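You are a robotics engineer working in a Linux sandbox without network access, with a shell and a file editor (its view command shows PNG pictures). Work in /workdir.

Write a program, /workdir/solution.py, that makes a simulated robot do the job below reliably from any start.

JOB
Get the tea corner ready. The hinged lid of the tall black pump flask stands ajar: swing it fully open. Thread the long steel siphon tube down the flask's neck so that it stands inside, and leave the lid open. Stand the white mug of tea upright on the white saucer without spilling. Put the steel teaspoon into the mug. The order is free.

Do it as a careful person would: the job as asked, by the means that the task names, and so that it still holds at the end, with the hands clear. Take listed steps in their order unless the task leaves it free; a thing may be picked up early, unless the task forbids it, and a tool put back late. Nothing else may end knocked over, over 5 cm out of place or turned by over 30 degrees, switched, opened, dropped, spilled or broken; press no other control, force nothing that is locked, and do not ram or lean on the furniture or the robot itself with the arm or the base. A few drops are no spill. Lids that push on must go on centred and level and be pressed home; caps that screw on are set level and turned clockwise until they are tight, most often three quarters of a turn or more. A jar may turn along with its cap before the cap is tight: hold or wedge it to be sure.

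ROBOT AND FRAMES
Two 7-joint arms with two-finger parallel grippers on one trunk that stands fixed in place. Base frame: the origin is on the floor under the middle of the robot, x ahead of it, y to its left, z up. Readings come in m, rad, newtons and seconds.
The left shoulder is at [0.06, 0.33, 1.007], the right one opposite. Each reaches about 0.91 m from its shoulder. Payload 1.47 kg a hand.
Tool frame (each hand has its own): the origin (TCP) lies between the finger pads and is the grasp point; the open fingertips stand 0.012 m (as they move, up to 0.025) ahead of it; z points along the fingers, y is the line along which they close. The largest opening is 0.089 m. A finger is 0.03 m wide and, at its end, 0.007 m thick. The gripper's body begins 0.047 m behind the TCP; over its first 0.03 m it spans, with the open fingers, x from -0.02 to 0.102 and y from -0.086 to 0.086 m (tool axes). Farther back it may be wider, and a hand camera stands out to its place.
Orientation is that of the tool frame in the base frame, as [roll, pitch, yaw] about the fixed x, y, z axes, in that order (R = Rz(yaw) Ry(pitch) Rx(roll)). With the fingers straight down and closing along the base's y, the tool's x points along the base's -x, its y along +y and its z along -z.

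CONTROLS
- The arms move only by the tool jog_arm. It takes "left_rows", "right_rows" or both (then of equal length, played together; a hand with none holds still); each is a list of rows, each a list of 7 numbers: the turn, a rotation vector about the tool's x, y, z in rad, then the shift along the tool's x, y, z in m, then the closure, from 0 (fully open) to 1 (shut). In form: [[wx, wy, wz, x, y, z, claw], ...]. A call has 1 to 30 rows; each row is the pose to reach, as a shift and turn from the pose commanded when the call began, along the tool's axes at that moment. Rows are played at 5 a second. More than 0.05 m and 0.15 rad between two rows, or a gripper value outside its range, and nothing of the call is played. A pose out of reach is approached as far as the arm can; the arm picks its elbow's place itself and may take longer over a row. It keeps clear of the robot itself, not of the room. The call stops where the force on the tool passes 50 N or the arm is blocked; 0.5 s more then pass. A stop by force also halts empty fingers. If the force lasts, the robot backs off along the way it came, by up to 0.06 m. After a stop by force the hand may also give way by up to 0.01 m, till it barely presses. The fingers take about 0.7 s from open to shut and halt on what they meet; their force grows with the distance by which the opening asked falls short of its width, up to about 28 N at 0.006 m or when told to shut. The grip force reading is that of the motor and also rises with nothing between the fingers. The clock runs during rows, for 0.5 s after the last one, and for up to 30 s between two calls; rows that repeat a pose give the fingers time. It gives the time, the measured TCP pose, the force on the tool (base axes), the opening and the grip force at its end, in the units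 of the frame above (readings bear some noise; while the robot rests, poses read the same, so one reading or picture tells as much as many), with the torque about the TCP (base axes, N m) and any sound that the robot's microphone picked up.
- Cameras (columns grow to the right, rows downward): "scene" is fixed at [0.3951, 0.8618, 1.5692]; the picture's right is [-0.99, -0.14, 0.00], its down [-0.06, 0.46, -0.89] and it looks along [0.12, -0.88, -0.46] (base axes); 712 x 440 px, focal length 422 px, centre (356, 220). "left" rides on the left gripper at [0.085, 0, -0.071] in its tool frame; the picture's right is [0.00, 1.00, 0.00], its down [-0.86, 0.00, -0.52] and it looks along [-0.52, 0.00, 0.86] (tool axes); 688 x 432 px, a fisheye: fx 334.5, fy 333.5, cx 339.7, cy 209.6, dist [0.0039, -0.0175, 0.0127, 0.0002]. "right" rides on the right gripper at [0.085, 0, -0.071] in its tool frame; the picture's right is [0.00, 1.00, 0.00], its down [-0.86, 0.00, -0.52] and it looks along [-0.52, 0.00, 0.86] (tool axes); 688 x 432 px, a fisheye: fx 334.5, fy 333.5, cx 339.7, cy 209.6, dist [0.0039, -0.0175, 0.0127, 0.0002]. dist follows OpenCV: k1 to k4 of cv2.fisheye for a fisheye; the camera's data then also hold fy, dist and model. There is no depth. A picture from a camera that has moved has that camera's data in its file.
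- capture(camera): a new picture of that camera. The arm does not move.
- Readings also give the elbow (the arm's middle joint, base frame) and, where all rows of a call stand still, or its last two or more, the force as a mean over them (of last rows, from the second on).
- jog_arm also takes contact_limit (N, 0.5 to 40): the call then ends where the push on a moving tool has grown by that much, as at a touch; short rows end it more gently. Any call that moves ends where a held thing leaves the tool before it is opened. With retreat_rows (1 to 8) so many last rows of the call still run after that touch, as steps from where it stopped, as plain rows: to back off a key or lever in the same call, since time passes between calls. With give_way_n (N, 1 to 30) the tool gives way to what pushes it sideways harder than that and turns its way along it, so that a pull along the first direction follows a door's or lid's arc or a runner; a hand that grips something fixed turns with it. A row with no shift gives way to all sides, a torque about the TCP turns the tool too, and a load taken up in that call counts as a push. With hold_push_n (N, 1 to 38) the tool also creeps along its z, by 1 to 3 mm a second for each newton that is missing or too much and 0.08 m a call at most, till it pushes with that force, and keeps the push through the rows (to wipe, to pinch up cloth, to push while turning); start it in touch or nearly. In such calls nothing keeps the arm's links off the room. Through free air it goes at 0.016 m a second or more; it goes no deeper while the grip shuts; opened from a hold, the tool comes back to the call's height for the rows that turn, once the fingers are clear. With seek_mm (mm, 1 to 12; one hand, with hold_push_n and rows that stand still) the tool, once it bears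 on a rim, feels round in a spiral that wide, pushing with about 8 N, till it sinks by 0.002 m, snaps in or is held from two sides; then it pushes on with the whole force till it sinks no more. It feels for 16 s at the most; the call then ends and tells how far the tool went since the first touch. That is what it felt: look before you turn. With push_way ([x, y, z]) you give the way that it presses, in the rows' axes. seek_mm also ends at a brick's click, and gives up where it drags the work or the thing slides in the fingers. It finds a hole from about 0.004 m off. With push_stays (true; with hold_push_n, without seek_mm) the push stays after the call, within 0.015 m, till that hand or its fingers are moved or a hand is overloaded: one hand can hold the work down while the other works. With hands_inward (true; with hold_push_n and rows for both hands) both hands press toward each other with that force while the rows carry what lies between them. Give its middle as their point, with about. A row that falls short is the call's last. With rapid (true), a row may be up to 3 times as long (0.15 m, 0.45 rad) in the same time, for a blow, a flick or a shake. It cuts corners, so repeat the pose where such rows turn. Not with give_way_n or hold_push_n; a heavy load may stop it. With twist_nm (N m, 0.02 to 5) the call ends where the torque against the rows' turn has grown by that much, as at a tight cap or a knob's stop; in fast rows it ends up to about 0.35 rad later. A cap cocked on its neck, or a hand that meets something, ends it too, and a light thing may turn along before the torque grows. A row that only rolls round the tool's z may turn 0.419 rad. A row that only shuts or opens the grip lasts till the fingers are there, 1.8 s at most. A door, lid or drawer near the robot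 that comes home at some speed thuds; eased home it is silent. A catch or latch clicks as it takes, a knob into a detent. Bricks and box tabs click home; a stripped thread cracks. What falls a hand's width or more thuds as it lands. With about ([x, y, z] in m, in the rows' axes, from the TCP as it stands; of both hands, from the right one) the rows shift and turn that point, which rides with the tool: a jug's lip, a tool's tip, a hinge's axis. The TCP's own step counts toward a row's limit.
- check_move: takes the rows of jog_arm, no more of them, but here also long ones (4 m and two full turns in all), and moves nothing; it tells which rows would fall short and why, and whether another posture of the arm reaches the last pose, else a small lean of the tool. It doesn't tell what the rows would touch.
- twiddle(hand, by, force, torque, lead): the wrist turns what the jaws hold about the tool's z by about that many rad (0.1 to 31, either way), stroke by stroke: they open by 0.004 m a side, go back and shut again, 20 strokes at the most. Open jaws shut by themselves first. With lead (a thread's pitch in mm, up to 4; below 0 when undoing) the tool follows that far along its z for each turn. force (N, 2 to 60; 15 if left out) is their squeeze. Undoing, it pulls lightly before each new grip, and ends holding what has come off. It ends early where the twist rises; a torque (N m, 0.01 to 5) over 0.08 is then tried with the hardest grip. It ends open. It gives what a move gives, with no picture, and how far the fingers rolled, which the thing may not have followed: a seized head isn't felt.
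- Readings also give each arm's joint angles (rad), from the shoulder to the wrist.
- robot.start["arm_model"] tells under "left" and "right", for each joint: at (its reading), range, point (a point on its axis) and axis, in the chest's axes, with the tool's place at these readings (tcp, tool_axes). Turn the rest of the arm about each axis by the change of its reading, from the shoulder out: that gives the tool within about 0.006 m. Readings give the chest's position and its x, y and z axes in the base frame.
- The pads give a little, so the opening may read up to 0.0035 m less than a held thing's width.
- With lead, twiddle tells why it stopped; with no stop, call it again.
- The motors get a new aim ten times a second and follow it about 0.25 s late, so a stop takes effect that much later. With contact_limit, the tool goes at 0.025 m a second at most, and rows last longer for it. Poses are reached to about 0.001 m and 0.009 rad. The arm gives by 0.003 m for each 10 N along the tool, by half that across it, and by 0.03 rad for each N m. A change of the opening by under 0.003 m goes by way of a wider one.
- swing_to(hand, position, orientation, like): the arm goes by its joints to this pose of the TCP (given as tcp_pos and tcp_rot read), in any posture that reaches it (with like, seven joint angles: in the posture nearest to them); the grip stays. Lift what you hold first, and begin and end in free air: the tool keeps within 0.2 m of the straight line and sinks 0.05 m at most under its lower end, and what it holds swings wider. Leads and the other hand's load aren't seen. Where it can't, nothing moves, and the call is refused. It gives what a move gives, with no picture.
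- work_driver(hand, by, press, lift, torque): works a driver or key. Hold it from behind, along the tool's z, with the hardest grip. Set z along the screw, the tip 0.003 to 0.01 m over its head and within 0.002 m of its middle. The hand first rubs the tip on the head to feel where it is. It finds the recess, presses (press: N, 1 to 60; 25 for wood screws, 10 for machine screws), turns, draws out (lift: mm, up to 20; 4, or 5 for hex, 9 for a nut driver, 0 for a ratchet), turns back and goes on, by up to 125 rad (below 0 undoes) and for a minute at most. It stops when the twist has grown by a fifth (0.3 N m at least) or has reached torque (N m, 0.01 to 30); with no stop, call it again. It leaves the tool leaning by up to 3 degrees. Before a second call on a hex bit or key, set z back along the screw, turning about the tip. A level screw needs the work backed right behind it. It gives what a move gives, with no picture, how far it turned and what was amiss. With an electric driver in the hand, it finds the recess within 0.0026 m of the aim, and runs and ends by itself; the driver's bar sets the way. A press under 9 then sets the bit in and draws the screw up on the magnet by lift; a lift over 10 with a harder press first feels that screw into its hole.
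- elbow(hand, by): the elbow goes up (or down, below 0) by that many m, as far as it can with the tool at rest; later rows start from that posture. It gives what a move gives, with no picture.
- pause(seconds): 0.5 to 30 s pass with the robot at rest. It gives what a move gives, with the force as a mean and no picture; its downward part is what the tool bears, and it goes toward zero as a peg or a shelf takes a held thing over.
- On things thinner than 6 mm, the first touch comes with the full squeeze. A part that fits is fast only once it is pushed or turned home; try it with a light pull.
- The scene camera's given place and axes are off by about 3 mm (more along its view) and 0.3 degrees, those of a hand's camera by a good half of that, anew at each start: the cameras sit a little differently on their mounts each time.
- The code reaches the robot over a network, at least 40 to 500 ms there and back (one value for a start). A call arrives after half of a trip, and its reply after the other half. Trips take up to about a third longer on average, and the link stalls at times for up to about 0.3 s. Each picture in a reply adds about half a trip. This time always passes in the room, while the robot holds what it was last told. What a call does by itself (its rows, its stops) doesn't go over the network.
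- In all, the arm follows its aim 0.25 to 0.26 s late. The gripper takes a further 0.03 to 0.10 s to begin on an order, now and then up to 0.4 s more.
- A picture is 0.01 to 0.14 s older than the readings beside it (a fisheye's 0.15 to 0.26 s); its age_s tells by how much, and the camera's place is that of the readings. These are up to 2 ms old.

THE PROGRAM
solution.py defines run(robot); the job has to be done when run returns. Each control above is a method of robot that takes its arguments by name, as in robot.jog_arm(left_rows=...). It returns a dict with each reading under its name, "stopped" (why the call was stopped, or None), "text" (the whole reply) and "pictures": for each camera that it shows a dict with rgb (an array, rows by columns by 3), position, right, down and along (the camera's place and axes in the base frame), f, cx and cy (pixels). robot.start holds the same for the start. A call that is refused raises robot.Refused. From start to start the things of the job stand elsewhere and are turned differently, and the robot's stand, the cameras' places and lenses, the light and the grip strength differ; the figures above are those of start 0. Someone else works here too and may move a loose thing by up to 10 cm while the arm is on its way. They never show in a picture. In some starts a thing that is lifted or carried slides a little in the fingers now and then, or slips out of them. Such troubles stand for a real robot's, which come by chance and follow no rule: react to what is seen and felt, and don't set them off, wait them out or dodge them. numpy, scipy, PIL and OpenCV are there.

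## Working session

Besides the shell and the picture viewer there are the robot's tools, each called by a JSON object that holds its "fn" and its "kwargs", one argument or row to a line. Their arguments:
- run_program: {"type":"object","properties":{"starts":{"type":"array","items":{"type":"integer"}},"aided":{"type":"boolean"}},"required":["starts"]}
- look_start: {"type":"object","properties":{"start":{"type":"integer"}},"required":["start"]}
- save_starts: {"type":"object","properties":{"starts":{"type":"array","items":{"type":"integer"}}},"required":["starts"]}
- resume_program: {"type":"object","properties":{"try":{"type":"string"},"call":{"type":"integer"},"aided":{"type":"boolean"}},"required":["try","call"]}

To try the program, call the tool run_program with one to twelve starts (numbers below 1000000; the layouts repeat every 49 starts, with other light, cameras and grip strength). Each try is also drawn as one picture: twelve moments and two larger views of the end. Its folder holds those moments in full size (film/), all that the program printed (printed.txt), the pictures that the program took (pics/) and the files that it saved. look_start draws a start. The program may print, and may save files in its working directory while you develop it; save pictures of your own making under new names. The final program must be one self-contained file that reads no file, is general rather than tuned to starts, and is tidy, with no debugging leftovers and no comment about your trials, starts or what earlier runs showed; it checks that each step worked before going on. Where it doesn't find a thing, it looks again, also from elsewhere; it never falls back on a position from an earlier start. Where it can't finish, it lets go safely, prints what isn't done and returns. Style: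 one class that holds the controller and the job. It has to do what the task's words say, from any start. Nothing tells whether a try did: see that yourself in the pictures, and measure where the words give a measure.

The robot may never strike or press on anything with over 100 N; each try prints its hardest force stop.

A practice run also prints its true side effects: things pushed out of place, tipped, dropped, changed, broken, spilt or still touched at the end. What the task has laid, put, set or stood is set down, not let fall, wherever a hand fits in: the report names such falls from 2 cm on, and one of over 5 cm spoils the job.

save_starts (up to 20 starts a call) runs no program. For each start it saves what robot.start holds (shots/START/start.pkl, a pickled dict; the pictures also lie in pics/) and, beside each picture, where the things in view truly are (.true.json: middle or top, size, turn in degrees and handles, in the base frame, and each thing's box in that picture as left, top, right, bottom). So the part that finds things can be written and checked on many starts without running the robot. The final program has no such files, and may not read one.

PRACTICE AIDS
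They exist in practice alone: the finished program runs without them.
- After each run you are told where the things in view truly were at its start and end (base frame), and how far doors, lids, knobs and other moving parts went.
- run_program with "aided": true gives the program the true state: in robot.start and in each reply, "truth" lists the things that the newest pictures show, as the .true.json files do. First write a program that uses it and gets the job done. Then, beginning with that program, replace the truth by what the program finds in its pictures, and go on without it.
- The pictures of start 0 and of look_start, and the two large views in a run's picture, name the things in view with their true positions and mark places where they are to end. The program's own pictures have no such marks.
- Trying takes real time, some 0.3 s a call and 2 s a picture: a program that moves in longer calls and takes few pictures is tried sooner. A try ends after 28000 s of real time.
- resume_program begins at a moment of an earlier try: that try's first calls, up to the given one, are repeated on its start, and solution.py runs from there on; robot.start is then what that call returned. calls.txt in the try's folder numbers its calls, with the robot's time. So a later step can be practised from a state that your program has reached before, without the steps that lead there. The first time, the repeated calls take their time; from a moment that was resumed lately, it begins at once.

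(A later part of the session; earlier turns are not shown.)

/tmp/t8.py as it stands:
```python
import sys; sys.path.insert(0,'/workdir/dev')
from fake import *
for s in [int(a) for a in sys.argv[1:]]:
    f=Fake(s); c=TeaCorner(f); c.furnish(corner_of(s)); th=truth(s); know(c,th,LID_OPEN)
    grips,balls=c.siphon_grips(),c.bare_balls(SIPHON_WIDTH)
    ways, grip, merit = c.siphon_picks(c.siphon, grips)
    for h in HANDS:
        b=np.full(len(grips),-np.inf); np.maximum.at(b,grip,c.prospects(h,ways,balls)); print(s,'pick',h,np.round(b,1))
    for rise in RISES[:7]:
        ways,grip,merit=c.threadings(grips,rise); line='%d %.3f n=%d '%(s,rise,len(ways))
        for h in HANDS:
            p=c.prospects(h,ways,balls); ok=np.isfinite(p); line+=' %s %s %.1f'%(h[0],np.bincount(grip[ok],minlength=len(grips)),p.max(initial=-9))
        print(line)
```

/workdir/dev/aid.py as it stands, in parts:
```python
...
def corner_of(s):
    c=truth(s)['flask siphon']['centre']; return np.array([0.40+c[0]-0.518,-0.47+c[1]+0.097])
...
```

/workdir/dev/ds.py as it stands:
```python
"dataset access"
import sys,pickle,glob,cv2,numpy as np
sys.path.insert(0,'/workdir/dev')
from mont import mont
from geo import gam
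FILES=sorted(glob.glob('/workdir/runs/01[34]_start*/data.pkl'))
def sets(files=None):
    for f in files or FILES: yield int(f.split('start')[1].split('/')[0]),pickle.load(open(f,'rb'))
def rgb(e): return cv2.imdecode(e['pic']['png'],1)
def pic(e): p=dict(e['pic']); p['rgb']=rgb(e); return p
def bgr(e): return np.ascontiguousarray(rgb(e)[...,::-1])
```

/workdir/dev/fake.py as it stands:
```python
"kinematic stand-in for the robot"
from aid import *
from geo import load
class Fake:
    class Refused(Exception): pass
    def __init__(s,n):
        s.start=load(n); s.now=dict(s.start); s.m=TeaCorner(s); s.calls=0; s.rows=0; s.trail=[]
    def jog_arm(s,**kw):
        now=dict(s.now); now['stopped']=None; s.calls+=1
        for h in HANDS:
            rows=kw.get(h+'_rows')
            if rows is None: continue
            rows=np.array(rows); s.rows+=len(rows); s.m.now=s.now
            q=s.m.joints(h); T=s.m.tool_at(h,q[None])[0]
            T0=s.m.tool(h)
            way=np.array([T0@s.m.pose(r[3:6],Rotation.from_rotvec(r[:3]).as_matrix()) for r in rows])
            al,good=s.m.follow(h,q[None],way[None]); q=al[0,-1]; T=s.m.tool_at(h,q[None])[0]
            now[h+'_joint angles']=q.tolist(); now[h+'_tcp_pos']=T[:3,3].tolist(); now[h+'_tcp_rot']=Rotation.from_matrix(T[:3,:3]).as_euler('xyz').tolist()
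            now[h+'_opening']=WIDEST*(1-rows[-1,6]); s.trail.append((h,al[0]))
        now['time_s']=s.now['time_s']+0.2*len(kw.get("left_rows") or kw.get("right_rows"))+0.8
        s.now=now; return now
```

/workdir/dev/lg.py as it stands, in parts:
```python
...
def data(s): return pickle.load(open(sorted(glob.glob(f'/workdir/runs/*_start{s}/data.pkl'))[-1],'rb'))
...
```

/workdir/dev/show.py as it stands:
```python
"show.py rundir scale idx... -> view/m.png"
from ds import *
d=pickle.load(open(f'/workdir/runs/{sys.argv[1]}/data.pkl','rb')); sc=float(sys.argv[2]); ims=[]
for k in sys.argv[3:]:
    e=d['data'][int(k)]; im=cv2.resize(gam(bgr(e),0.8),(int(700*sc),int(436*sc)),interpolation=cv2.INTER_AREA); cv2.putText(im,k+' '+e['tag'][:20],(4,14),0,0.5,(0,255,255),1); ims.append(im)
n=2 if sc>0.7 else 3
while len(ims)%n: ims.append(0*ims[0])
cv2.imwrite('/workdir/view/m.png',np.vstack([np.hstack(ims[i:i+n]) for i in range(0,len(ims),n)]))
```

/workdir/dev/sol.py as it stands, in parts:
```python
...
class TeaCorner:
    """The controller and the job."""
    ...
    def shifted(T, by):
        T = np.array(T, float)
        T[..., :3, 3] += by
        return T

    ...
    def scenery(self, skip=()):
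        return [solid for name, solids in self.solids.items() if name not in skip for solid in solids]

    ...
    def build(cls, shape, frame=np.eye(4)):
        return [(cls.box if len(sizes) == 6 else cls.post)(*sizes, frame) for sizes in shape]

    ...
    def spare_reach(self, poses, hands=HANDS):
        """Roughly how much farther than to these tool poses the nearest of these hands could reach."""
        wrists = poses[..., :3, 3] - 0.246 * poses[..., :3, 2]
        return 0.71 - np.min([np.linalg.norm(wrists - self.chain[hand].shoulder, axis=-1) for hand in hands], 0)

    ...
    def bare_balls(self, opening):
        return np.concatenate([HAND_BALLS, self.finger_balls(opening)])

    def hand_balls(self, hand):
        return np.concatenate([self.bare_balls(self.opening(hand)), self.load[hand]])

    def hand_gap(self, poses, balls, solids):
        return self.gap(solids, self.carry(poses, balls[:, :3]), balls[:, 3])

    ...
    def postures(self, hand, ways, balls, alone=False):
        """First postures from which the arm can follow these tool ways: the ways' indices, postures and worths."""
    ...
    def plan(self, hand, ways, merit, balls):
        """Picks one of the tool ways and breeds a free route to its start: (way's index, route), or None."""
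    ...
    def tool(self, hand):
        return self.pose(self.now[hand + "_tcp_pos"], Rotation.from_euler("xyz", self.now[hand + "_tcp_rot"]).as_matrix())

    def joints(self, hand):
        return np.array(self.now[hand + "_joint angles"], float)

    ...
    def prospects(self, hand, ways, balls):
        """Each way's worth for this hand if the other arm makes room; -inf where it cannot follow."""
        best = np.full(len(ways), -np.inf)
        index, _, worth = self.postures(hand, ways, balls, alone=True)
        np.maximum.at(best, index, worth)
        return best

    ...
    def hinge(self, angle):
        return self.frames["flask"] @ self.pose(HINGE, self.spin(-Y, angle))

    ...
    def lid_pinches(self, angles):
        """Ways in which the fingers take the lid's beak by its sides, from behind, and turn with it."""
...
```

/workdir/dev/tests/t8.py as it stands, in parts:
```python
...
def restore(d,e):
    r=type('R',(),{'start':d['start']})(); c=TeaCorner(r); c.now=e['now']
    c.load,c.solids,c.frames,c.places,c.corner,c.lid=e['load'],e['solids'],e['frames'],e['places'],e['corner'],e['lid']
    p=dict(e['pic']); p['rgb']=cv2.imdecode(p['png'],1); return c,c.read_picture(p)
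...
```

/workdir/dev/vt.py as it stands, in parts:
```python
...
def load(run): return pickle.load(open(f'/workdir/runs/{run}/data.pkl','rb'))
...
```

{"fn": "run_program", "kwargs": {
  "starts": [1025,1026,1027,1028,1029,1030,1031,1032,1033,1034,1035,1036],
  "aided": true
}}

```text
start 1025: the program ran to its end; ended at 404 s after 149 calls; force stops 0; side effects: none; picture: runs/031_start1025/film.png
truly, at the start (base frame, m): far flask lid middle [0.665, -0.171, 1.243], turned to 34.3 degrees (shut 0.0, open 95.0); flask siphon middle [0.368, -0.097, 0.915], turned 148.0 degrees; mug middle [0.565, 0.218, 0.945], turned 87.0 degrees; saucer middle [0.373, 0.229, 0.911], turned 94.0 degrees; teaspoon middle [0.455, 0.058, 0.907], turned -4.0 degrees; pump flask middle [0.668, -0.192, 1.046], turned 9.0 degrees; bottle cap middle [0.626, 0.064, 1.187], turned -140.0 degrees; far flask pump middle [0.661, -0.144, 1.251], slid to -0.0 (shut 0.0, open 0.022); soap bottle flip cap middle [0.705, 0.204, 1.106], turned to 152.0 degrees (shut 0.0, open 160.0); bottle cap middle [0.703, 0.138, 1.187], turned -132.0 degrees; tap spout middle [0.701, 0.546, 1.162], turned to 0.0 degrees (shut 0.0, open 115.0); water bottle middle [0.626, 0.064, 1.045], turned -140.0 degrees
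truly, at the end (base frame, m): far flask lid middle [0.651, -0.086, 1.263], turned to 95.0 degrees (shut 0.0, open 95.0); flask siphon middle [0.668, -0.18, 1.074], turned -109.0 degrees; mug middle [0.377, 0.247, 0.952], turned 89.0 degrees; saucer middle [0.373, 0.229, 0.911], turned 94.0 degrees; teaspoon middle [0.353, 0.22, 0.978], turned 4.0 degrees
truly, parts that move: far flask lid turns from 0 (shut) to 95 (open) degrees: 34.3 at the start, 34.3 to 95 on the way, 95 at the end; far flask pump slides from 0 (shut) to 22 (open) mm: -0 at the start, -0 to -0 on the way, -0 at the end; soap bottle flip cap turns from 0 (shut) to 160 (open) degrees: 152 at the start, 152 to 152 on the way, 152 at the end; tap spout turns from 0 (shut) to 115 (open) degrees: 0 at the start, 0 to 0 on the way, 0 at the end; tap lever turns from 0 (shut) to 45 (open) degrees: -0 at the start, -0 to -0 on the way, -0 at the end; far window handle turns from 0 (shut) to 90 (open) degrees: 0 at the start, 0 to 0 on the way, 0 at the end
Trouble: the mug slid down onto the counter.
The tea corner is ready.

start 1026: the program ran to its end; ended at 352 s after 133 calls; force stops 0; side effects: none; picture: runs/031_start1026/film.png
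truly, at the start (base frame, m): far flask lid middle [0.663, -0.274, 1.243], turned to 34.3 degrees (shut 0.0, open 95.0); flask siphon middle [0.418, -0.097, 0.915], turned 148.0 degrees; mug middle [0.616, 0.226, 0.945], turned -71.0 degrees; saucer middle [0.449, 0.197, 0.911], turned -14.0 degrees; teaspoon middle [0.53, 0.023, 0.907], turned -153.0 degrees; pump flask middle [0.653, -0.255, 1.046], turned -151.0 degrees; bottle cap middle [0.676, 0.064, 1.187], turned -140.0 degrees
truly, at the end (base frame, m): far flask lid middle [0.704, -0.35, 1.263], turned to 95.0 degrees (shut 0.0, open 95.0); flask siphon middle [0.653, -0.267, 1.074], turned 131.0 degrees; mug middle [0.454, 0.178, 0.952], turned -71.0 degrees; saucer middle [0.449, 0.197, 0.911], turned -15.0 degrees; teaspoon middle [0.469, 0.202, 0.976], turned -168.0 degrees
truly, parts that move: far flask lid turns from 0 (shut) to 95 (open) degrees: 34.3 at the start, 34.3 to 95 on the way, 95 at the end; soap bottle flip cap turns from 0 (shut) to 160 (open) degrees: 152 at the start, 152 to 152 on the way, 152 at the end; tap spout turns from 0 (shut) to 115 (open) degrees: 0 at the start, 0 to 0 on the way, 0 at the end; tap lever turns from 0 (shut) to 45 (open) degrees: -0 at the start, -0 to -0 on the way, -0 at the end; far window handle turns from 0 (shut) to 90 (open) degrees: 0 at the start, 0 to 0 on the way, 0 at the end
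The tea corner is ready.

start 1027: the program ran to its end; ended at 392 s after 157 calls; force stops 0; side effects: none; picture: runs/031_start1027/film.png
truly, at the start (base frame, m): far flask lid middle [0.639, -0.229, 1.243], turned to 34.3 degrees (shut 0.0, open 95.0); flask siphon middle [0.418, -0.147, 0.915], turned 148.0 degrees; mug middle [0.567, 0.186, 0.945], turned -175.0 degrees; saucer middle [0.402, 0.149, 0.911], turned -97.0 degrees; teaspoon middle [0.49, 0.02, 0.907], turned 0.0 degrees; pump flask middle [0.618, -0.224, 1.046], turned -103.0 degrees
truly, at the end (base frame, m): far flask lid middle [0.723, -0.249, 1.263], turned to 95.0 degrees (shut 0.0, open 95.0); flask siphon middle [0.635, -0.225, 1.074], turned -171.0 degrees; mug middle [0.384, 0.139, 0.952], turned -153.0 degrees; saucer middle [0.402, 0.149, 0.911], turned -97.0 degrees; teaspoon middle [0.397, 0.124, 0.977], turned 79.0 degrees
truly, parts that move: far flask lid turns from 0 (shut) to 95 (open) degrees: 34.3 at the start, 34.3 to 95 on the way, 95 at the end; soap bottle flip cap turns from 0 (shut) to 160 (open) degrees: 152 at the start, 152 to 152 on the way, 152 at the end; tap spout turns from 0 (shut) to 115 (open) degrees: 0 at the start, 0 to 0 on the way, 0 at the end; tap lever turns from 0 (shut) to 45 (open) degrees: -0 at the start, -0 to -0 on the way, -0 at the end; far window handle turns from 0 (shut) to 90 (open) degrees: 0 at the start, 0 to 0 on the way, 0 at the end; far flask pump slides from 0 (shut) to 22 (open) mm: -0 at the start, -0 to -0 on the way, -0 at the end
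Trouble: the spoon has been moved.
The tea corner is ready.

start 1028: the program ran to its end; ended at 507 s after 201 calls; force stops 0; side effects: none; picture: runs/031_start1028/film.png
truly, at the start (base frame, m): far flask lid middle [0.71, -0.267, 1.243], turned to 34.3 degrees (shut 0.0, open 95.0); flask siphon middle [0.418, -0.147, 0.915], turned 148.0 degrees; mug middle [0.6, 0.159, 0.945], turned 90.0 degrees; saucer middle [0.456, 0.183, 0.911], turned 178.0 degrees; teaspoon middle [0.506, -0.086, 0.907], turned -86.0 degrees; far flask pump middle [0.684, -0.272, 1.251], slid to -0.0 (shut 0.0, open 0.022); pump flask middle [0.731, -0.263, 1.046], turned 101.0 degrees
truly, at the end (base frame, m): far flask lid middle [0.624, -0.283, 1.263], turned to 95.0 degrees (shut 0.0, open 95.0); flask siphon middle [0.418, -0.147, 0.915], turned 148.0 degrees; flask top [0.717, -0.262, 0.949], turned 102.0 degrees; mug middle [0.454, 0.204, 0.952], turned 91.0 degrees; saucer middle [0.456, 0.183, 0.911], turned 178.0 degrees; teaspoon middle [0.456, 0.209, 0.977], turned -94.0 degrees
truly, parts that move: far flask lid turns from 0 (shut) to 95 (open) degrees: 34.3 at the start, 32.6 to 95 on the way, 95 at the end; far flask pump slides from 0 (shut) to 22 (open) mm: -0 at the start, -0 to -0 on the way, -0 at the end; soap bottle flip cap turns from 0 (shut) to 160 (open) degrees: 152 at the start, 152 to 152 on the way, 152 at the end; tap spout turns from 0 (shut) to 115 (open) degrees: 0 at the start, 0 to 0 on the way, 0 at the end; tap lever turns from 0 (shut) to 45 (open) degrees: -0 at the start, -0 to -0 on the way, -0 at the end; far window handle turns from 0 (shut) to 90 (open) degrees: 0 at the start, 0 to 0 on the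 way, 0 at the end
Trouble: no safe way found to the lid.
Trouble: no safe way found to the lid.
Trouble: no safe way found to the lid.
Trouble: no safe way found to the siphon.
Trouble: no safe way found to the siphon.
Trouble: no safe way found to the siphon.
Trouble: the spoon has been moved.
Trouble: the spoon slipped out of the fingers.
Not done: the siphon is not seen in the flask.

start 1029: the program ran to its end; ended at 384 s after 147 calls; force stops 0; side effects: none; picture: runs/031_start1029/film.png
truly, at the start (base frame, m): far flask lid middle [0.651, -0.247, 1.243], turned to 34.3 degrees (shut 0.0, open 95.0); flask siphon middle [0.518, -0.097, 0.915], turned 148.0 degrees; mug middle [0.716, 0.236, 0.945], turned 72.0 degrees; saucer middle [0.512, 0.213, 0.911], turned -72.0 degrees; teaspoon middle [0.59, 0.07, 0.907], turned 0.0 degrees; pump flask middle [0.654, -0.226, 1.046], turned 171.0 degrees
truly, at the end (base frame, m): far flask lid middle [0.638, -0.333, 1.263], turned to 95.0 degrees (shut 0.0, open 95.0); flask siphon middle [0.651, -0.236, 1.074], turned 123.0 degrees; mug middle [0.517, 0.232, 0.952], turned 72.0 degrees; saucer middle [0.512, 0.213, 0.911], turned -72.0 degrees; teaspoon middle [0.505, 0.19, 0.977], turned 75.0 degrees; pump flask middle [0.654, -0.226, 1.046], turned 171.0 degrees
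truly, parts that move: far flask lid turns from 0 (shut) to 95 (open) degrees: 34.3 at the start, 34.3 to 95 on the way, 95 at the end; soap bottle flip cap turns from 0 (shut) to 160 (open) degrees: 152 at the start, 152 to 152 on the way, 152 at the end; tap lever turns from 0 (shut) to 45 (open) degrees: -0 at the start, -0 to -0 on the way, -0 at the end; far flask pump slides from 0 (shut) to 22 (open) mm: -0 at the start, -0 to -0 on the way, -0 at the end; tap spout turns from 0 (shut) to 115 (open) degrees: 0 at the start, 0 to 0 on the way, 0 at the end
The tea corner is ready.

start 1030: the program ran to its end; ended at 349 s after 133 calls; force stops 0; side effects: none; picture: runs/031_start1030/film.png
truly, at the start (base frame, m): far flask lid middle [0.765, -0.24, 1.243], turned to 34.3 degrees (shut 0.0, open 95.0); flask siphon middle [0.468, -0.097, 0.915], turned 148.0 degrees; mug middle [0.643, 0.201, 0.945], turned 29.0 degrees; saucer middle [0.411, 0.233, 0.911], turned -85.0 degrees; teaspoon middle [0.54, 0.07, 0.907], turned 0.0 degrees
truly, at the end (base frame, m): far flask lid middle [0.767, -0.153, 1.263], turned to 95.0 degrees (shut 0.0, open 95.0); flask siphon middle [0.764, -0.254, 1.074], turned -149.0 degrees; mug middle [0.431, 0.241, 0.952], turned 29.0 degrees; saucer middle [0.411, 0.233, 0.911], turned -85.0 degrees; teaspoon middle [0.417, 0.253, 0.975], turned -97.0 degrees
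truly, parts that move: far flask lid turns from 0 (shut) to 95 (open) degrees: 34.3 at the start, 34.3 to 95 on the way, 95 at the end; soap bottle flip cap turns from 0 (shut) to 160 (open) degrees: 152 at the start, 152 to 152 on the way, 152 at the end; far flask pump slides from 0 (shut) to 22 (open) mm: -0 at the start, -0 to -0 on the way, -0 at the end; tap spout turns from 0 (shut) to 115 (open) degrees: 0 at the start, 0 to 0 on the way, 0 at the end; tap lever turns from 0 (shut) to 45 (open) degrees: -0 at the start, -0 to -0 on the way, -0 at the end; far window handle turns from 0 (shut) to 90 (open) degrees: 0 at the start, 0 to 0 on the way, 0 at the end
The tea corner is ready.

start 1031: the program ran to its end; ended at 439 s after 170 calls; force stops 0; side effects: none; picture: runs/031_start1031/film.png
truly, at the start (base frame, m): far flask lid middle [0.754, -0.278, 1.243], turned to 34.3 degrees (shut 0.0, open 95.0); flask siphon middle [0.518, -0.097, 0.915], turned 148.0 degrees; mug middle [0.682, 0.228, 0.945], turned -165.0 degrees; saucer middle [0.507, 0.206, 0.911], turned 78.0 degrees; teaspoon middle [0.59, 0.07, 0.907], turned 0.0 degrees; far flask pump middle [0.729, -0.29, 1.251], slid to -0.0 (shut 0.0, open 0.022)
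truly, at the end (base frame, m): far flask lid middle [0.674, -0.314, 1.263], turned to 95.0 degrees (shut 0.0, open 95.0); flask siphon middle [0.764, -0.281, 1.074], turned 153.0 degrees; mug middle [0.493, 0.203, 0.952], turned -167.0 degrees; saucer middle [0.507, 0.206, 0.911], turned 78.0 degrees; teaspoon middle [0.537, 0.204, 0.979], turned -180.0 degrees
truly, parts that move: far flask lid turns from 0 (shut) to 95 (open) degrees: 34.3 at the start, 34.1 to 95 on the way, 95 at the end; far flask pump slides from 0 (shut) to 22 (open) mm: -0 at the start, -0 to -0 on the way, -0 at the end; soap bottle flip cap turns from 0 (shut) to 160 (open) degrees: 152 at the start, 152 to 152 on the way, 152 at the end; tap lever turns from 0 (shut) to 45 (open) degrees: -0 at the start, -0 to -0 on the way, -0 at the end; far window handle turns from 0 (shut) to 90 (open) degrees: 0 at the start, 0 to 0 on the way, 0 at the end; tap spout turns from 0 (shut) to 115 (open) degrees: 0 at the start, 0 to 0 on the way, 0 at the end
Trouble: the mug slid down onto the counter.
Trouble: the spoon has been moved.
The tea corner is ready.

start 1032: the program ran to its end; ended at 403 s after 138 calls; force stops 0; side effects: none; picture: runs/031_start1032/film.png
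truly, at the start (base frame, m): far flask lid middle [0.57, -0.26, 1.243], turned to 34.3 degrees (shut 0.0, open 95.0); flask siphon middle [0.368, -0.097, 0.915], turned 148.0 degrees; flask top [0.573, -0.268, 0.949], turned 20.0 degrees; mug middle [0.53, 0.215, 0.945], turned -74.0 degrees; saucer middle [0.326, 0.22, 0.911], turned 15.0 degrees; teaspoon middle [0.377, 0.07, 0.907], turned -9.0 degrees; pump flask middle [0.578, -0.28, 1.046], turned 20.0 degrees; far flask pump middle [0.561, -0.235, 1.251], slid to -0.0 (shut 0.0, open 0.022); bottle cap middle [0.626, 0.064, 1.187], turned -140.0 degrees; soap bottle flip cap middle [0.705, 0.204, 1.106], turned to 152.0 degrees (shut 0.0, open 160.0); bottle cap middle [0.703, 0.138, 1.187], turned -132.0 degrees; tap spout middle [0.701, 0.546, 1.162], turned to 0.0 degrees (shut 0.0, open 115.0); water bottle middle [0.626, 0.064, 1.045], turned -140.0 degrees
truly, at the end (base frame, m): far flask lid middle [0.541, -0.179, 1.263], turned to 95.0 degrees (shut 0.0, open 95.0); flask siphon middle [0.566, -0.267, 1.074], turned -137.0 degrees; flask top [0.573, -0.268, 0.949], turned 20.0 degrees; mug middle [0.332, 0.201, 0.952], turned -74.0 degrees; saucer middle [0.326, 0.22, 0.911], turned 15.0 degrees; teaspoon middle [0.328, 0.202, 0.975], turned 116.0 degrees
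truly, parts that move: far flask lid turns from 0 (shut) to 95 (open) degrees: 34.3 at the start, 34.3 to 95 on the way, 95 at the end; far flask pump slides from 0 (shut) to 22 (open) mm: -0 at the start, -0 to -0 on the way, -0 at the end; soap bottle flip cap turns from 0 (shut) to 160 (open) degrees: 152 at the start, 152 to 152 on the way, 152 at the end; tap spout turns from 0 (shut) to 115 (open) degrees: 0 at the start, 0 to 0 on the way, 0 at the end; far window handle turns from 0 (shut) to 90 (open) degrees: 0 at the start, 0 to 0 on the way, 0 at the end; tap lever turns from 0 (shut) to 45 (open) degrees: -0 at the start, -0 to -0 on the way, -0 at the end
The tea corner is ready.

start 1033: the program ran to its end; ended at 344 s after 131 calls; force stops 0; side effects: none; picture: runs/031_start1033/film.png
truly, at the start (base frame, m): far flask lid middle [0.669, -0.232, 1.243], turned to 34.3 degrees (shut 0.0, open 95.0); flask siphon middle [0.418, -0.097, 0.915], turned 148.0 degrees; mug middle [0.564, 0.22, 0.945], turned -2.0 degrees; saucer middle [0.406, 0.199, 0.911], turned 86.0 degrees; teaspoon middle [0.507, -0.02, 0.907], turned 100.0 degrees; pump flask middle [0.685, -0.218, 1.046], turned 131.0 degrees; bottle cap middle [0.676, 0.064, 1.187], turned -140.0 degrees
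truly, at the end (base frame, m): far flask lid middle [0.603, -0.289, 1.263], turned to 95.0 degrees (shut 0.0, open 95.0); flask siphon middle [0.676, -0.227, 1.074], turned 128.0 degrees; mug middle [0.427, 0.198, 0.952], turned -1.0 degrees; saucer middle [0.406, 0.199, 0.911], turned 86.0 degrees; teaspoon middle [0.414, 0.174, 0.977], turned 92.0 degrees
truly, parts that move: far flask lid turns from 0 (shut) to 95 (open) degrees: 34.3 at the start, 34.3 to 95 on the way, 95 at the end; soap bottle flip cap turns from 0 (shut) to 160 (open) degrees: 152 at the start, 152 to 152 on the way, 152 at the end; tap spout turns from 0 (shut) to 115 (open) degrees: 0 at the start, 0 to 0 on the way, 0 at the end; far window handle turns from 0 (shut) to 90 (open) degrees: 0 at the start, 0 to 0 on the way, 0 at the end; far flask pump slides from 0 (shut) to 22 (open) mm: -0 at the start, -0 to -0 on the way, -0 at the end; tap lever turns from 0 (shut) to 45 (open) degrees: -0 at the start, -0 to -0 on the way, -0 at the end
The tea corner is ready.

start 1034: the program ran to its end; ended at 352 s after 131 calls; force stops 0; side effects: none; picture: runs/031_start1034/film.png
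truly, at the start (base frame, m): far flask lid middle [0.599, -0.129, 1.243], turned to 34.3 degrees (shut 0.0, open 95.0); flask siphon middle [0.418, -0.097, 0.915], turned 148.0 degrees; mug middle [0.617, 0.198, 0.945], turned 83.0 degrees; saucer middle [0.43, 0.19, 0.911], turned -90.0 degrees; teaspoon middle [0.49, 0.07, 0.907], turned 0.0 degrees; far flask pump middle [0.572, -0.13, 1.251], slid to -0.0 (shut 0.0, open 0.022); pump flask middle [0.62, -0.127, 1.046], turned 94.0 degrees; bottle cap middle [0.676, 0.064, 1.187], turned -140.0 degrees
truly, at the end (base frame, m): far flask lid middle [0.513, -0.134, 1.263], turned to 95.0 degrees (shut 0.0, open 95.0); flask siphon middle [0.602, -0.126, 1.074], turned 151.0 degrees; flask top [0.607, -0.128, 0.949], turned 94.0 degrees; mug middle [0.431, 0.207, 0.952], turned 83.0 degrees; saucer middle [0.43, 0.19, 0.911], turned -90.0 degrees; teaspoon middle [0.438, 0.17, 0.975], turned 113.0 degrees; far flask pump middle [0.492, -0.136, 1.243], slid to -0.0 (shut 0.0, open 0.022)
truly, parts that move: far flask lid turns from 0 (shut) to 95 (open) degrees: 34.3 at the start, 34.3 to 95 on the way, 95 at the end; far flask pump slides from 0 (shut) to 22 (open) mm: -0 at the start, -0 to -0 on the way, -0 at the end; soap bottle flip cap turns from 0 (shut) to 160 (open) degrees: 152 at the start, 152 to 152 on the way, 152 at the end; tap spout turns from 0 (shut) to 115 (open) degrees: 0 at the start, 0 to 0 on the way, 0 at the end; far window handle turns from 0 (shut) to 90 (open) degrees: 0 at the start, 0 to 0 on the way, 0 at the end; tap lever turns from 0 (shut) to 45 (open) degrees: -0 at the start, -0 to -0 on the way, -0 at the end
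The tea corner is ready.

start 1035: the program ran to its end; ended at 352 s after 133 calls; force stops 0; side effects: none; picture: runs/031_start1035/film.png
truly, at the start (base frame, m): far flask lid middle [0.639, -0.203, 1.243], turned to 34.3 degrees (shut 0.0, open 95.0); flask siphon middle [0.418, -0.097, 0.915], turned 148.0 degrees; mug middle [0.585, 0.205, 0.945], turned -137.0 degrees; saucer middle [0.383, 0.195, 0.911], turned 176.0 degrees; teaspoon middle [0.49, 0.07, 0.907], turned 0.0 degrees; pump flask middle [0.655, -0.189, 1.046], turned 133.0 degrees; bottle cap middle [0.676, 0.064, 1.187], turned -140.0 degrees
truly, at the end (base frame, m): far flask lid middle [0.575, -0.262, 1.263], turned to 95.0 degrees (shut 0.0, open 95.0); flask siphon middle [0.641, -0.202, 1.074], turned 103.0 degrees; mug middle [0.363, 0.181, 0.952], turned -138.0 degrees; saucer middle [0.383, 0.195, 0.911], turned 176.0 degrees; teaspoon middle [0.356, 0.177, 0.978], turned 46.0 degrees; pump flask middle [0.655, -0.189, 1.046], turned 133.0 degrees
truly, parts that move: far flask lid turns from 0 (shut) to 95 (open) degrees: 34.3 at the start, 34.3 to 95 on the way, 95 at the end; soap bottle flip cap turns from 0 (shut) to 160 (open) degrees: 152 at the start, 152 to 152 on the way, 152 at the end; tap spout turns from 0 (shut) to 115 (open) degrees: 0 at the start, 0 to 0 on the way, 0 at the end; far flask pump slides from 0 (shut) to 22 (open) mm: -0 at the start, -0 to -0 on the way, -0 at the end; far window handle turns from 0 (shut) to 90 (open) degrees: 0 at the start, 0 to 0 on the way, 0 at the end; tap lever turns from 0 (shut) to 45 (open) degrees: -0 at the start, -0 to -0 on the way, -0 at the end
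The tea corner is ready.

start 1036: the program ran to its end; ended at 354 s after 132 calls; force stops 0; side effects: none; picture: runs/031_start1036/film.png
truly, at the start (base frame, m): far flask lid middle [0.695, -0.236, 1.243], turned to 34.3 degrees (shut 0.0, open 95.0); flask siphon middle [0.518, -0.097, 0.915], turned 148.0 degrees; mug middle [0.699, 0.225, 0.945], turned -116.0 degrees; saucer middle [0.529, 0.211, 0.911], turned 96.0 degrees; teaspoon middle [0.659, -0.036, 0.907], turned 100.0 degrees; far flask pump middle [0.69, -0.21, 1.251], slid to -0.0 (shut 0.0, open 0.022); pump flask middle [0.7, -0.257, 1.046], turned 12.0 degrees
truly, at the end (base frame, m): far flask lid middle [0.677, -0.151, 1.263], turned to 95.0 degrees (shut 0.0, open 95.0); flask siphon middle [0.699, -0.24, 1.074], turned -149.0 degrees; mug middle [0.52, 0.194, 0.952], turned -116.0 degrees; saucer middle [0.529, 0.211, 0.911], turned 96.0 degrees; teaspoon middle [0.529, 0.195, 0.974], turned 77.0 degrees
truly, parts that move: far flask lid turns from 0 (shut) to 95 (open) degrees: 34.3 at the start, 34.3 to 95 on the way, 95 at the end; far flask pump slides from 0 (shut) to 22 (open) mm: -0 at the start, -0 to -0 on the way, -0 at the end; soap bottle flip cap turns from 0 (shut) to 160 (open) degrees: 152 at the start, 152 to 152 on the way, 152 at the end; far window handle turns from 0 (shut) to 90 (open) degrees: 0 at the start, 0 to 0 on the way, 0 at the end; tap lever turns from 0 (shut) to 45 (open) degrees: -0 at the start, -0 to -0 on the way, -0 at the end; tap spout turns from 0 (shut) to 115 (open) degrees: 0 at the start, 0 to 0 on the way, 0 at the end
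The tea corner is ready.
```

```bash
cd /workdir; W=130 dev/lg 031_start1028 | grep -v "mug\|spoon\|saucer" | head -70; cat dev/tests/t6.py; cat /tmp/par.sh
```

```text
 0 0 #-1 work flask 3 [-6.0 -4.0 7 1] lid 36 score 0.82
 15 5 #1 survey siphon 2 [1.0 1.2 -0] like 0.71 gap 0.46 
 15 5 == survey True
 35 8 #3 find_flask<lid flask 1 [1.5 2.5 -1 -1] lid 34 score 1.93
 46 12 #5 find_flask<lid flask 2 [0.4 -0.3 3 -1] lid 34 score 1.47
 58 15 !! Trouble: no safe way found to the lid.
 70 19 #7 find_flask<lid flask 1 [3.0 -4.5 1 -0] lid 34 score 1.95
 75 20 !! Trouble: no safe way found to the lid.
 83 24 #9 find_flask<lid flask 1 [1.9 -4.8 1 0] lid 34 score 1.98
 88 25 !! Trouble: no safe way found to the lid.
 88 25 == swing_lid False
 98 29 #11 find_flask<siphon_is_in flask 1 [3.6 -2.7 0 -1] lid 34 score 1.85
 104 32 #13 find_flask<siphon_is_in flask 2 [2.1 0.1 0 -1] lid 33 score 1.79
 109 35 #15 find<pick_siphon siphon 1 [-0.5 -1.3 -0] like 0.69 gap 0.18 
 109 35 !! Trouble: no safe way found to the siphon.
 122 38 #17 find_flask<siphon_is_in flask 1 [0.7 3.9 -1 -1] lid 33 score 1.92
 132 42 #19 find_flask<siphon_is_in flask 2 [2.2 3.0 1 -1] lid 34 score 1.56
 139 45 #21 find<pick_siphon siphon 1 [-0.2 4.7 0] like 0.98 gap 0.39 
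 139 45 !! Trouble: no safe way found to the siphon.
 152 48 #23 find_flask<siphon_is_in flask 1 [-1.9 4.3 -1 -2] lid 32 score 1.75
 157 51 #25 find_flask<siphon_is_in flask 2 [0.1 1.4 -1 -1] lid 33 score 1.79
 162 54 #27 find<pick_siphon siphon 1 [2.6 4.3 -0] like 0.64 gap 0.15 
 162 54 !! Trouble: no safe way found to the siphon.
 162 54 == thread_siphon False
 420 164 #68 tea 0.084
 438 175 #75 find_flask<lid flask 1 [-0.7 3.4 1 -1] lid 33 score 1.85
 448 177 lid right 0.075 64
 470 189 #79 find_flask<lid flask 1 [-1.4 3.9 1 -1] lid 64 score 1.92
 480 191 lid right 0.0 96
 498 199 #82 find_flask<lid flask 1 [0.3 4.9 0 -1] lid 94 score 2.17
 498 199 == swing_lid True
 498 199 == <lambda> True
 506 201 == <lambda> True
 506 201 !! Not done: the siphon is not seen in the flask.
 506 201 real 1198s cpu 178s
"siphon routes: how far from the edge when high"
import sys; sys.path.insert(0,'/workdir/dev')
from fake import *
class O(TeaCorner):
    def confirm(s,h): pass
    def find(s,n,k=1): pass
    def watch(s): pass
    def take(s,h,n,way,w): s.move(h,way); s.claw[h]=1-(w[0]+0.008)/WIDEST; s.jog(h,[s.aim[h]]); s.trail=[s.aim[h]]; s.notes.append(n[:3]+':'+h[0])
    def swing_lid(s):
        h,way,o,goal=s.reach_lid(); s.move(h,way); s.notes.append('lid:%s%.0f/%.0f'%(h[0],o*1000,np.degrees(goal))); s.lid=min(goal,LID_OPEN); s.solids['lid']=s.build(LID,s.hinge(s.lid))
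    def reach_neck(s,h):
        w=TeaCorner.reach_neck(s,h); P=np.array(s.trail)[:,:3,3]-s.corner; high=P[:,2]>1.15
        s.notes.append('r%.0f rows %d high %d xmin %.2f risky %d'%(1000*list(RISES)[10-len(w)],len(P),high.sum(),P[high,0].min(),(P[:,0]<0.03+0.35*(P[:,2]-.9)).sum())); s.notes.append("end %.2f"%P[-1,0]); return w
for s in [int(a) for a in sys.argv[1:]] or range(49):
    f=Fake(s%49); c=O(f); c.rng=np.random.default_rng(s//49); c.notes=[]; furnish(c,s%49); th=truth(s%49); know(c,th); t0=time.time(); line="%2d %4d "%(s%49,np.degrees(lidframe(th)[2]))
    try:
        while c.lid<LID_OPEN-0.01: c.swing_lid()
        c.thread_siphon()
    except Trouble as e: line+=str(e)
    print(line,*c.notes,'%.0fs'%(time.time()-t0),flush=True)
export OMP_NUM_THREADS=1 OPENBLAS_NUM_THREADS=1
f=$1; shift
if [ $# -eq 0 ]; then set -- $(seq 0 48); fi
a=();b=();k=0; for s in "$@"; do if [ $((k%2)) -eq 0 ]; then a+=($s); else b+=($s); fi; k=$((k+1)); done
python3 $f "${a[@]}" > /tmp/o1 2>&1 &
if [ ${#b[@]} -gt 0 ]; then python3 $f "${b[@]}" > /tmp/o2 2>&1; else : > /tmp/o2; fi
wait
cat /tmp/o1 /tmp/o2 | sort -n -s | cut -c1-200
```

```bash
cd /workdir && cat dev/fake.py; cat > /tmp/q3.py <<'E'
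import sys; sys.path.insert(0,'/workdir/dev/tests')
from t8 import *
d=pickle.load(open('/workdir/runs/031_start1028/data.pkl','rb'))
print(d['data'][5]['corner'],corner_of(48))
for i in (6,8,10,76):
    e=d['data'][i]; c,_=restore(d,e); c.aim={h:c.tool(h) for h in HANDS}
    print(i,c.frames['flask'][:2,3],np.degrees(np.arctan2(*c.frames['flask'][1::-1,0])),np.degrees(c.lid))
    for goal in (LID_OPEN + 0.025, (c.lid + LID_OPEN) / 2,c.lid+0.3):
        for strokes, opening in ((c.lid_pushes, 0.0), (c.lid_pinches, 0.075)):
            ways, merit = strokes(np.linspace(c.lid, goal, 7))
            room = c.hand_gap(ways, c.bare_balls(opening), c.scenery(["lid"])).min(1)
            sp=c.spare_reach(ways).min(1)
            good = np.flatnonzero((room > 0.01) & (sp > 0))[:400]
            old=c.solids['lid']; c.solids["lid"] = c.build(LID, c.hinge(c.lid)) + c.build(LID, c.hinge(goal))
            print('  %.0f'%np.degrees(goal),opening,len(ways),'room',(room>0.01).sum(),'reach',(sp>0).sum(),'both',len(good),'best spare %.3f'%sp[room>0.01].max(initial=-1),[int(np.isfinite(c.prospects(h,ways[good],c.bare_balls(opening))).sum()) for h in HANDS]); c.solids['lid']=old
E
dev/py /tmp/q3.py; dev/py dev/show.py 031_start1028 0.6 3 78 82
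```

```text
"kinematic stand-in for the robot"
from aid import *
from geo import load
class Fake:
    class Refused(Exception): pass
    def __init__(s,n):
        s.start=load(n); s.now=dict(s.start); s.m=TeaCorner(s); s.calls=0; s.rows=0; s.trail=[]
    def jog_arm(s,**kw):
        now=dict(s.now); now['stopped']=None; s.calls+=1
        for h in HANDS:
            rows=kw.get(h+'_rows')
            if rows is None: continue
            rows=np.array(rows); s.rows+=len(rows); s.m.now=s.now
            q=s.m.joints(h); T=s.m.tool_at(h,q[None])[0]
            T0=s.m.tool(h)
            way=np.array([T0@s.m.pose(r[3:6],Rotation.from_rotvec(r[:3]).as_matrix()) for r in rows])
            al,good=s.m.follow(h,q[None],way[None]); q=al[0,-1]; T=s.m.tool_at(h,q[None])[0]
            now[h+'_joint angles']=q.tolist(); now[h+'_tcp_pos']=T[:3,3].tolist(); now[h+'_tcp_rot']=Rotation.from_matrix(T[:3,:3]).as_euler('xyz').tolist()
            now[h+'_opening']=WIDEST*(1-rows[-1,6]); s.trail.append((h,al[0]))
        now['time_s']=s.now['time_s']+0.2*len(kw.get("left_rows") or kw.get("right_rows"))+0.8
        s.now=now; return now
[ 0.3   -0.521  0.   ] [ 0.3  -0.52]
6 [ 0.718 -0.265] 13.765881536462018 33.72012730874735
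  96 0.0 2241 room 21 reach 0 both 0 best spare -0.012 [0, 0]
  96 0.075 66 room 10 reach 34 both 10 best spare 0.115 [0, 0]
  64 0.0 2318 room 17 reach 0 both 0 best spare -0.020 [0, 0]
  64 0.075 66 room 10 reach 34 both 10 best spare 0.115 [0, 10]
  51 0.0 2294 room 18 reach 1 both 0 best spare -0.003 [0, 0]
  51 0.075 66 room 10 reach 34 both 10 best spare 0.115 [0, 10]
8 [ 0.721 -0.27 ] 12.079022253794017 34.16306295671127
  96 0.0 2247 room 11 reach 0 both 0 best spare -0.035 [0, 0]
  96 0.075 66 room 11 reach 36 both 11 best spare 0.116 [0, 0]
  65 0.0 2342 room 9 reach 0 both 0 best spare -0.061 [0, 0]
  65 0.075 66 room 11 reach 36 both 11 best spare 0.116 [0, 11]
  51 0.0 2315 room 9 reach 0 both 0 best spare -0.003 [0, 0]
  51 0.075 66 room 11 reach 36 both 11 best spare 0.116 [0, 11]
10 [ 0.72 -0.27] 12.02268076336327 34.43755077979211
  96 0.0 2252 room 14 reach 0 both 0 best spare -0.033 [0, 0]
  96 0.075 66 room 11 reach 36 both 11 best spare 0.118 [0, 0]
  65 0.0 2343 room 10 reach 0 both 0 best spare -0.060 [0, 0]
  65 0.075 66 room 11 reach 36 both 11 best spare 0.118 [0, 11]
  52 0.0 2318 room 11 reach 0 both 0 best spare -0.002 [0, 0]
  52 0.075 66 room 11 reach 36 both 11 best spare 0.118 [0, 11]
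76 [ 0.717 -0.262] 11.63308518136234 33.08018784126679
  96 0.0 2248 room 10 reach 0 both 0 best spare -0.036 [0, 0]
  96 0.075 66 room 10 reach 34 both 10 best spare 0.114 [0, 0]
  64 0.0 2321 room 8 reach 0 both 0 best spare -0.020 [0, 0]
  64 0.075 66 room 10 reach 34 both 10 best spare 0.114 [0, 10]
  50 0.0 2298 room 12 reach 0 both 0 best spare -0.003 [0, 0]
  50 0.075 66 room 10 reach 34 both 10 best spare 0.114 [0, 10]
```

View /workdir/view/m.png

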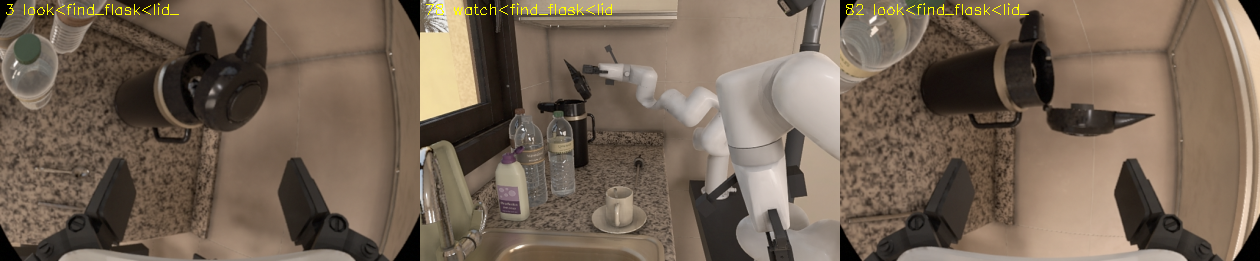

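```bash
cd /workdir && cat > /tmp/q4.py <<'E'
import sys; sys.path.insert(0,'/workdir/dev/tests')
from t8 import *
d=pickle.load(open('/workdir/runs/031_start1028/data.pkl','rb'))
for n,kw,r in d['log']:
    if 15<r['time_s']<90: print(r['time_s'],list(kw)[0][0],np.round(r['left_tcp_pos'],2),np.round(r['right_tcp_pos'],2),np.round(r['right_joint angles'],1),r['right_opening'])
class C(TeaCorner):
    def routes(s,hand,goals,bends,ways,balls):
        r=TeaCorner.routes(s,hand,goals,bends,ways,balls); s.gen+=1; s.last=r; return r
for i in (6,8,10,76):
    e=d['data'][i]; c,_=restore(d,e); c.__class__=C; c.aim={h:c.tool(h) for h in HANDS}
    goal=(c.lid + LID_OPEN) / 2; opening=0.075
    ways, merit = c.lid_pinches(np.linspace(c.lid, goal, 7))
    room = c.hand_gap(ways, c.bare_balls(opening), c.scenery(["lid"])).min(1)
    good = np.flatnonzero((room > 0.01) & (c.spare_reach(ways).min(1) > 0))[:400]
    c.solids["lid"] = c.build(LID, c.hinge(c.lid)) + c.build(LID, c.hinge(goal))
    for seed in range(4):
        c.rng=np.random.default_rng(seed); c.gen=0
        idx,q,w=c.postures('right',ways[good],c.bare_balls(opening))
        f=c.plan('right',ways[good],merit[good],c.bare_balls(opening))
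        print(i,seed,len(idx),'found' if f else None,c.gen,'start gap',c.hand_gap(ways[good,0],c.hand_balls('right'),c.scenery()).round(3), np.round(c.joints('right'),1),q[np.argmax(w)].round(1) if len(q) else '')
E
dev/py /tmp/q4.py
```

```text
15.2 l [ 0.39 -0.12  1.18] [ 0.33 -0.33  1.1 ] [-1.2 -1.   0.6  2.2  0.5  1.8  2.4] 0.0889
35.3 l [ 0.58 -0.11  1.35] [ 0.33 -0.33  1.1 ] [-1.2 -1.   0.6  2.2  0.5  1.8  2.4] 0.0889
41.9 l [ 0.57 -0.17  1.34] [ 0.33 -0.33  1.1 ] [-1.2 -1.   0.6  2.2  0.5  1.8  2.4] 0.0889
45.8 l [ 0.57 -0.07  1.21] [ 0.33 -0.33  1.1 ] [-1.2 -1.   0.6  2.2  0.5  1.8  2.4] 0.0889
52.7 l [0.41 0.14 1.3 ] [ 0.33 -0.33  1.1 ] [-1.2 -1.   0.6  2.2  0.5  1.8  2.4] 0.0889
56.7 l [0.17 0.43 1.15] [ 0.33 -0.33  1.1 ] [-1.2 -1.   0.6  2.2  0.5  1.8  2.4] 0.0889
58.0 r [0.17 0.43 1.15] [ 0.33 -0.33  1.1 ] [-1.2 -1.   0.6  2.2  0.5  1.8  2.4] 0.0752
69.0 r [0.17 0.43 1.15] [ 0.53 -0.01  1.22] [-1.6 -1.4  1.2  1.   0.2  1.6  2.4] 0.0752
70.3 r [0.17 0.43 1.15] [ 0.53 -0.01  1.22] [-1.6 -1.4  1.2  1.   0.2  1.6  2.4] 0.0891
74.6 r [0.17 0.43 1.15] [ 0.53 -0.01  1.22] [-1.6 -1.4  1.2  1.   0.2  1.6  2.4] 0.0746
82.0 r [0.17 0.43 1.15] [ 0.59 -0.03  1.19] [-1.8 -1.4  1.2  0.9  0.2  1.6  2.4] 0.0746
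83.3 r [0.17 0.43 1.15] [ 0.59 -0.03  1.19] [-1.8 -1.4  1.2  0.8  0.2  1.6  2.4] 0.0889
87.9 r [0.17 0.43 1.15] [ 0.59 -0.03  1.19] [-1.8 -1.4  1.2  0.8  0.2  1.6  2.4] 0.0749
6 0 152 None 20 start gap [-0.006  0.    -0.001 -0.003  0.004  0.001 -0.     0.006  0.005  0.003] [-1.2 -1.   0.6  2.2  0.5  1.8  2.4] [-1.8 -0.9  1.1  1.7  1.8  1.1 -1. ]
6 1 142 found 20 start gap [-0.006  0.    -0.001 -0.003  0.004  0.001 -0.     0.006  0.005  0.003] [-1.2 -1.   0.6  2.2  0.5  1.8  2.4] [-1.9 -1.   1.1  1.7  1.8  1.1 -1. ]
6 2 142 found 7 start gap [-0.006  0.    -0.001 -0.003  0.004  0.001 -0.     0.006  0.005  0.003] [-1.2 -1.   0.6  2.2  0.5  1.8  2.4] [-1.9 -1.1  1.   1.7  1.9  1.3 -0.9]
6 3 148 found 4 start gap [-0.006  0.    -0.001 -0.003  0.004  0.001 -0.     0.006  0.005  0.003] [-1.2 -1.   0.6  2.2  0.5  1.8  2.4] [-1.7 -0.7  1.2  1.7  1.6  0.8 -1. ]
8 0 118 found 13 start gap [-0.007  0.    -0.    -0.003  0.004  0.001 -0.001  0.007  0.005  0.002  0.008] [-1.6 -1.4  1.2  1.   0.2  1.6  2.4] [-1.9 -1.   1.1  1.7  1.8  1.1 -1. ]
8 1 118 None 20 start gap [-0.007  0.    -0.    -0.003  0.004  0.001 -0.001  0.007  0.005  0.002  0.008] [-1.6 -1.4  1.2  1.   0.2  1.6  2.4] [-1.9 -1.   1.1  1.7  1.9  1.1 -0.9]
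8 2 100 None 20 start gap [-0.007  0.    -0.    -0.003  0.004  0.001 -0.001  0.007  0.005  0.002  0.008] [-1.6 -1.4  1.2  1.   0.2  1.6  2.4] [-1.8 -0.8  1.2  1.7  1.7  0.9 -1. ]
8 3 108 None 20 start gap [-0.007  0.    -0.    -0.003  0.004  0.001 -0.001  0.007  0.005  0.002  0.008] [-1.6 -1.4  1.2  1.   0.2  1.6  2.4] [-1.8 -1.   1.1  1.7  1.8  1.1 -1. ]
10 0 108 None 20 start gap [-0.007  0.     0.    -0.003  0.004  0.002 -0.     0.007  0.005  0.003  0.008] [-1.8 -1.4  1.2  0.8  0.2  1.6  2.4] [-1.9 -1.   1.1  1.7  1.8  1.1 -1. ]
10 1 103 None 20 start gap [-0.007  0.     0.    -0.003  0.004  0.002 -0.     0.007  0.005  0.003  0.008] [-1.8 -1.4  1.2  0.8  0.2  1.6  2.4] [-1.9 -1.   1.1  1.7  1.9  1.1 -1. ]
10 2 90 None 20 start gap [-0.007  0.     0.    -0.003  0.004  0.002 -0.     0.007  0.005  0.003  0.008] [-1.8 -1.4  1.2  0.8  0.2  1.6  2.4] [-1.9 -1.1  1.   1.7  1.9  1.2 -0.9]
10 3 97 None 20 start gap [-0.007  0.     0.    -0.003  0.004  0.002 -0.     0.007  0.005  0.003  0.008] [-1.8 -1.4  1.2  0.8  0.2  1.6  2.4] [-1.9 -1.   1.1  1.7  1.9  1.2 -0.9]
76 0 580 found 1 start gap [-0.006  0.    -0.001 -0.003  0.004  0.    -0.     0.005  0.004  0.002] [-2.  -1.1  1.   1.6  1.9  1.3 -0.8] [-2.  -1.2  1.   1.7  2.   1.3 -0.9]
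76 1 586 found 1 start gap [-0.006  0.    -0.001 -0.003  0.004  0.    -0.     0.005  0.004  0.002] [-2.  -1.1  1.   1.6  1.9  1.3 -0.8] [-2.  -1.2  1.   1.7  2.   1.3 -0.9]
76 2 593 found 1 start gap [-0.006  0.    -0.001 -0.003  0.004  0.    -0.     0.005  0.004  0.002] [-2.  -1.1  1.   1.6  1.9  1.3 -0.8] [-2.  -1.2  1.   1.7  2.   1.3 -0.9]
76 3 588 found 1 start gap [-0.006  0.    -0.001 -0.003  0.004  0.    -0.     0.005  0.004  0.002] [-2.  -1.1  1.   1.6  1.9  1.3 -0.8] [-2.  -1.2  1.   1.7  2.   1.3 -0.9]
```

```bash
cd /workdir && cat > /tmp/q5.py <<'E'
import sys; sys.path.insert(0,'/workdir/dev/tests')
from t8 import *
d=pickle.load(open('/workdir/runs/031_start1028/data.pkl','rb'))
class C(TeaCorner):
    def routes(s,hand,goals,bends,ways,balls):
        if s.mode==1: keep=s.solids['lid']; s.swap=True
        r=TeaCorner.routes(s,hand,goals,bends,ways,balls); s.gen+=1; s.last=r; return r
    def hand_gap(s,poses,balls,solids):
        if getattr(s,'mode',0)==1: solids=[x for x in solids if not any(x is y for y in s.sweep)]
        return TeaCorner.hand_gap(s,poses,balls,solids)
def staged(self,hand,ways,merit,balls):
    index = self.rng.integers(len(ways), size=600)
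    shifts = self.rng.uniform((-0.25,-0.15,-0.08),(-0.05,0.15,0.08),(600,3))
    run = self.shifted(np.repeat(ways[index, :1],8,1), shifts[:,None]*np.linspace(1,0,8)[:,None])
    gaps = self.hand_gap(run, self.hand_balls(hand), self.scenery())
    free = np.flatnonzero((gaps[:,0] > 0.04) & (gaps[:,:-1].min(1) > np.minimum(gaps[:,-1],0.01)))[:150]
    self.nfree=len(free)
    return self.plan(hand,np.concatenate([run[free],ways[index[free],1:]],1),merit[index[free]],balls)
for i in (6,8,10):
    e=d['data'][i]; c,_=restore(d,e); c.__class__=C; c.aim={h:c.tool(h) for h in HANDS}
    goal=(c.lid + LID_OPEN) / 2; opening=0.075
    ways, merit = c.lid_pinches(np.linspace(c.lid, goal, 7))
    room = c.hand_gap(ways, c.bare_balls(opening), c.scenery(["lid"])).min(1)
    good = np.flatnonzero((room > 0.01) & (c.spare_reach(ways).min(1) > 0))[:400]
    c.sweep=c.build(LID, c.hinge(goal)); c.solids["lid"] = c.build(LID, c.hinge(c.lid)) + c.sweep
    for mode in (1,2):
      res=[]
      for seed in range(5):
        c.rng=np.random.default_rng(seed); c.gen=0; c.mode=mode
        f=(c.plan if mode<2 else lambda *a: staged(c,*a))('right',ways[good],merit[good],c.bare_balls(opening))
        res.append(c.gen if f else None)
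      print(i,mode,res,getattr(c,'nfree',0))
E
dev/py /tmp/q5.py
```

```text
6 1 [6, 3, 2, 3, 4] 0
6 2 [None, None, None, None, None] 0
8 1 [13, 20, None, 11, None] 0
8 2 [None, None, None, None, None] 0
10 1 [None, 16, 18, 20, None] 0
10 2 [None, None, None, None, None] 0
```

```bash
cd /workdir && cat >> /tmp/q5.py <<'E'
c.mode=0
w=ways[good[-1],0]; print(w.round(2))
for k,v in c.solids.items(): print(k,[round(float(c.hand_gap(c.shifted(w,s),c.hand_balls('right'),v)),3) for s in ((0,0,0),(-.05,0,0),(-.1,0,0),(-.2,0,0),(-.1,0.1,-0.05),(-.2,0,-0.1))])
E
sed -i 's/for i in (6,8,10):/for i in (10,):/; s/for mode in (1,2):/for mode in ():/' /tmp/q5.py; dev/py /tmp/q5.py
```

```text
[[ 0.48  0.21  0.85  0.72]
 [ 0.1  -0.98  0.18 -0.27]
 [ 0.87  0.   -0.49  1.31]
 [ 0.    0.    0.    1.  ]]
counter [0.05, 0.05, 0.05, 0.05, 0.05, 0.05]
walls [0.05, 0.05, 0.05, 0.05, 0.05, 0.05]
cabinet [0.011, 0.011, 0.011, 0.011, 0.05, 0.05]
tap [0.05, 0.05, 0.05, 0.05, 0.05, 0.05]
bottles [0.05, 0.05, 0.05, 0.05, 0.05, 0.05]
flask [0.05, 0.05, 0.05, 0.05, 0.05, 0.05]
lid [0.008, -0.013, 0.026, 0.05, 0.006, 0.05]
mug [0.05, 0.05, 0.05, 0.05, 0.05, 0.05]
saucer [0.05, 0.05, 0.05, 0.05, 0.05, 0.05]
siphon [0.05, 0.05, 0.05, 0.05, 0.05, 0.05]
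spoon [0.05, 0.05, 0.05, 0.05, 0.05, 0.05]
```

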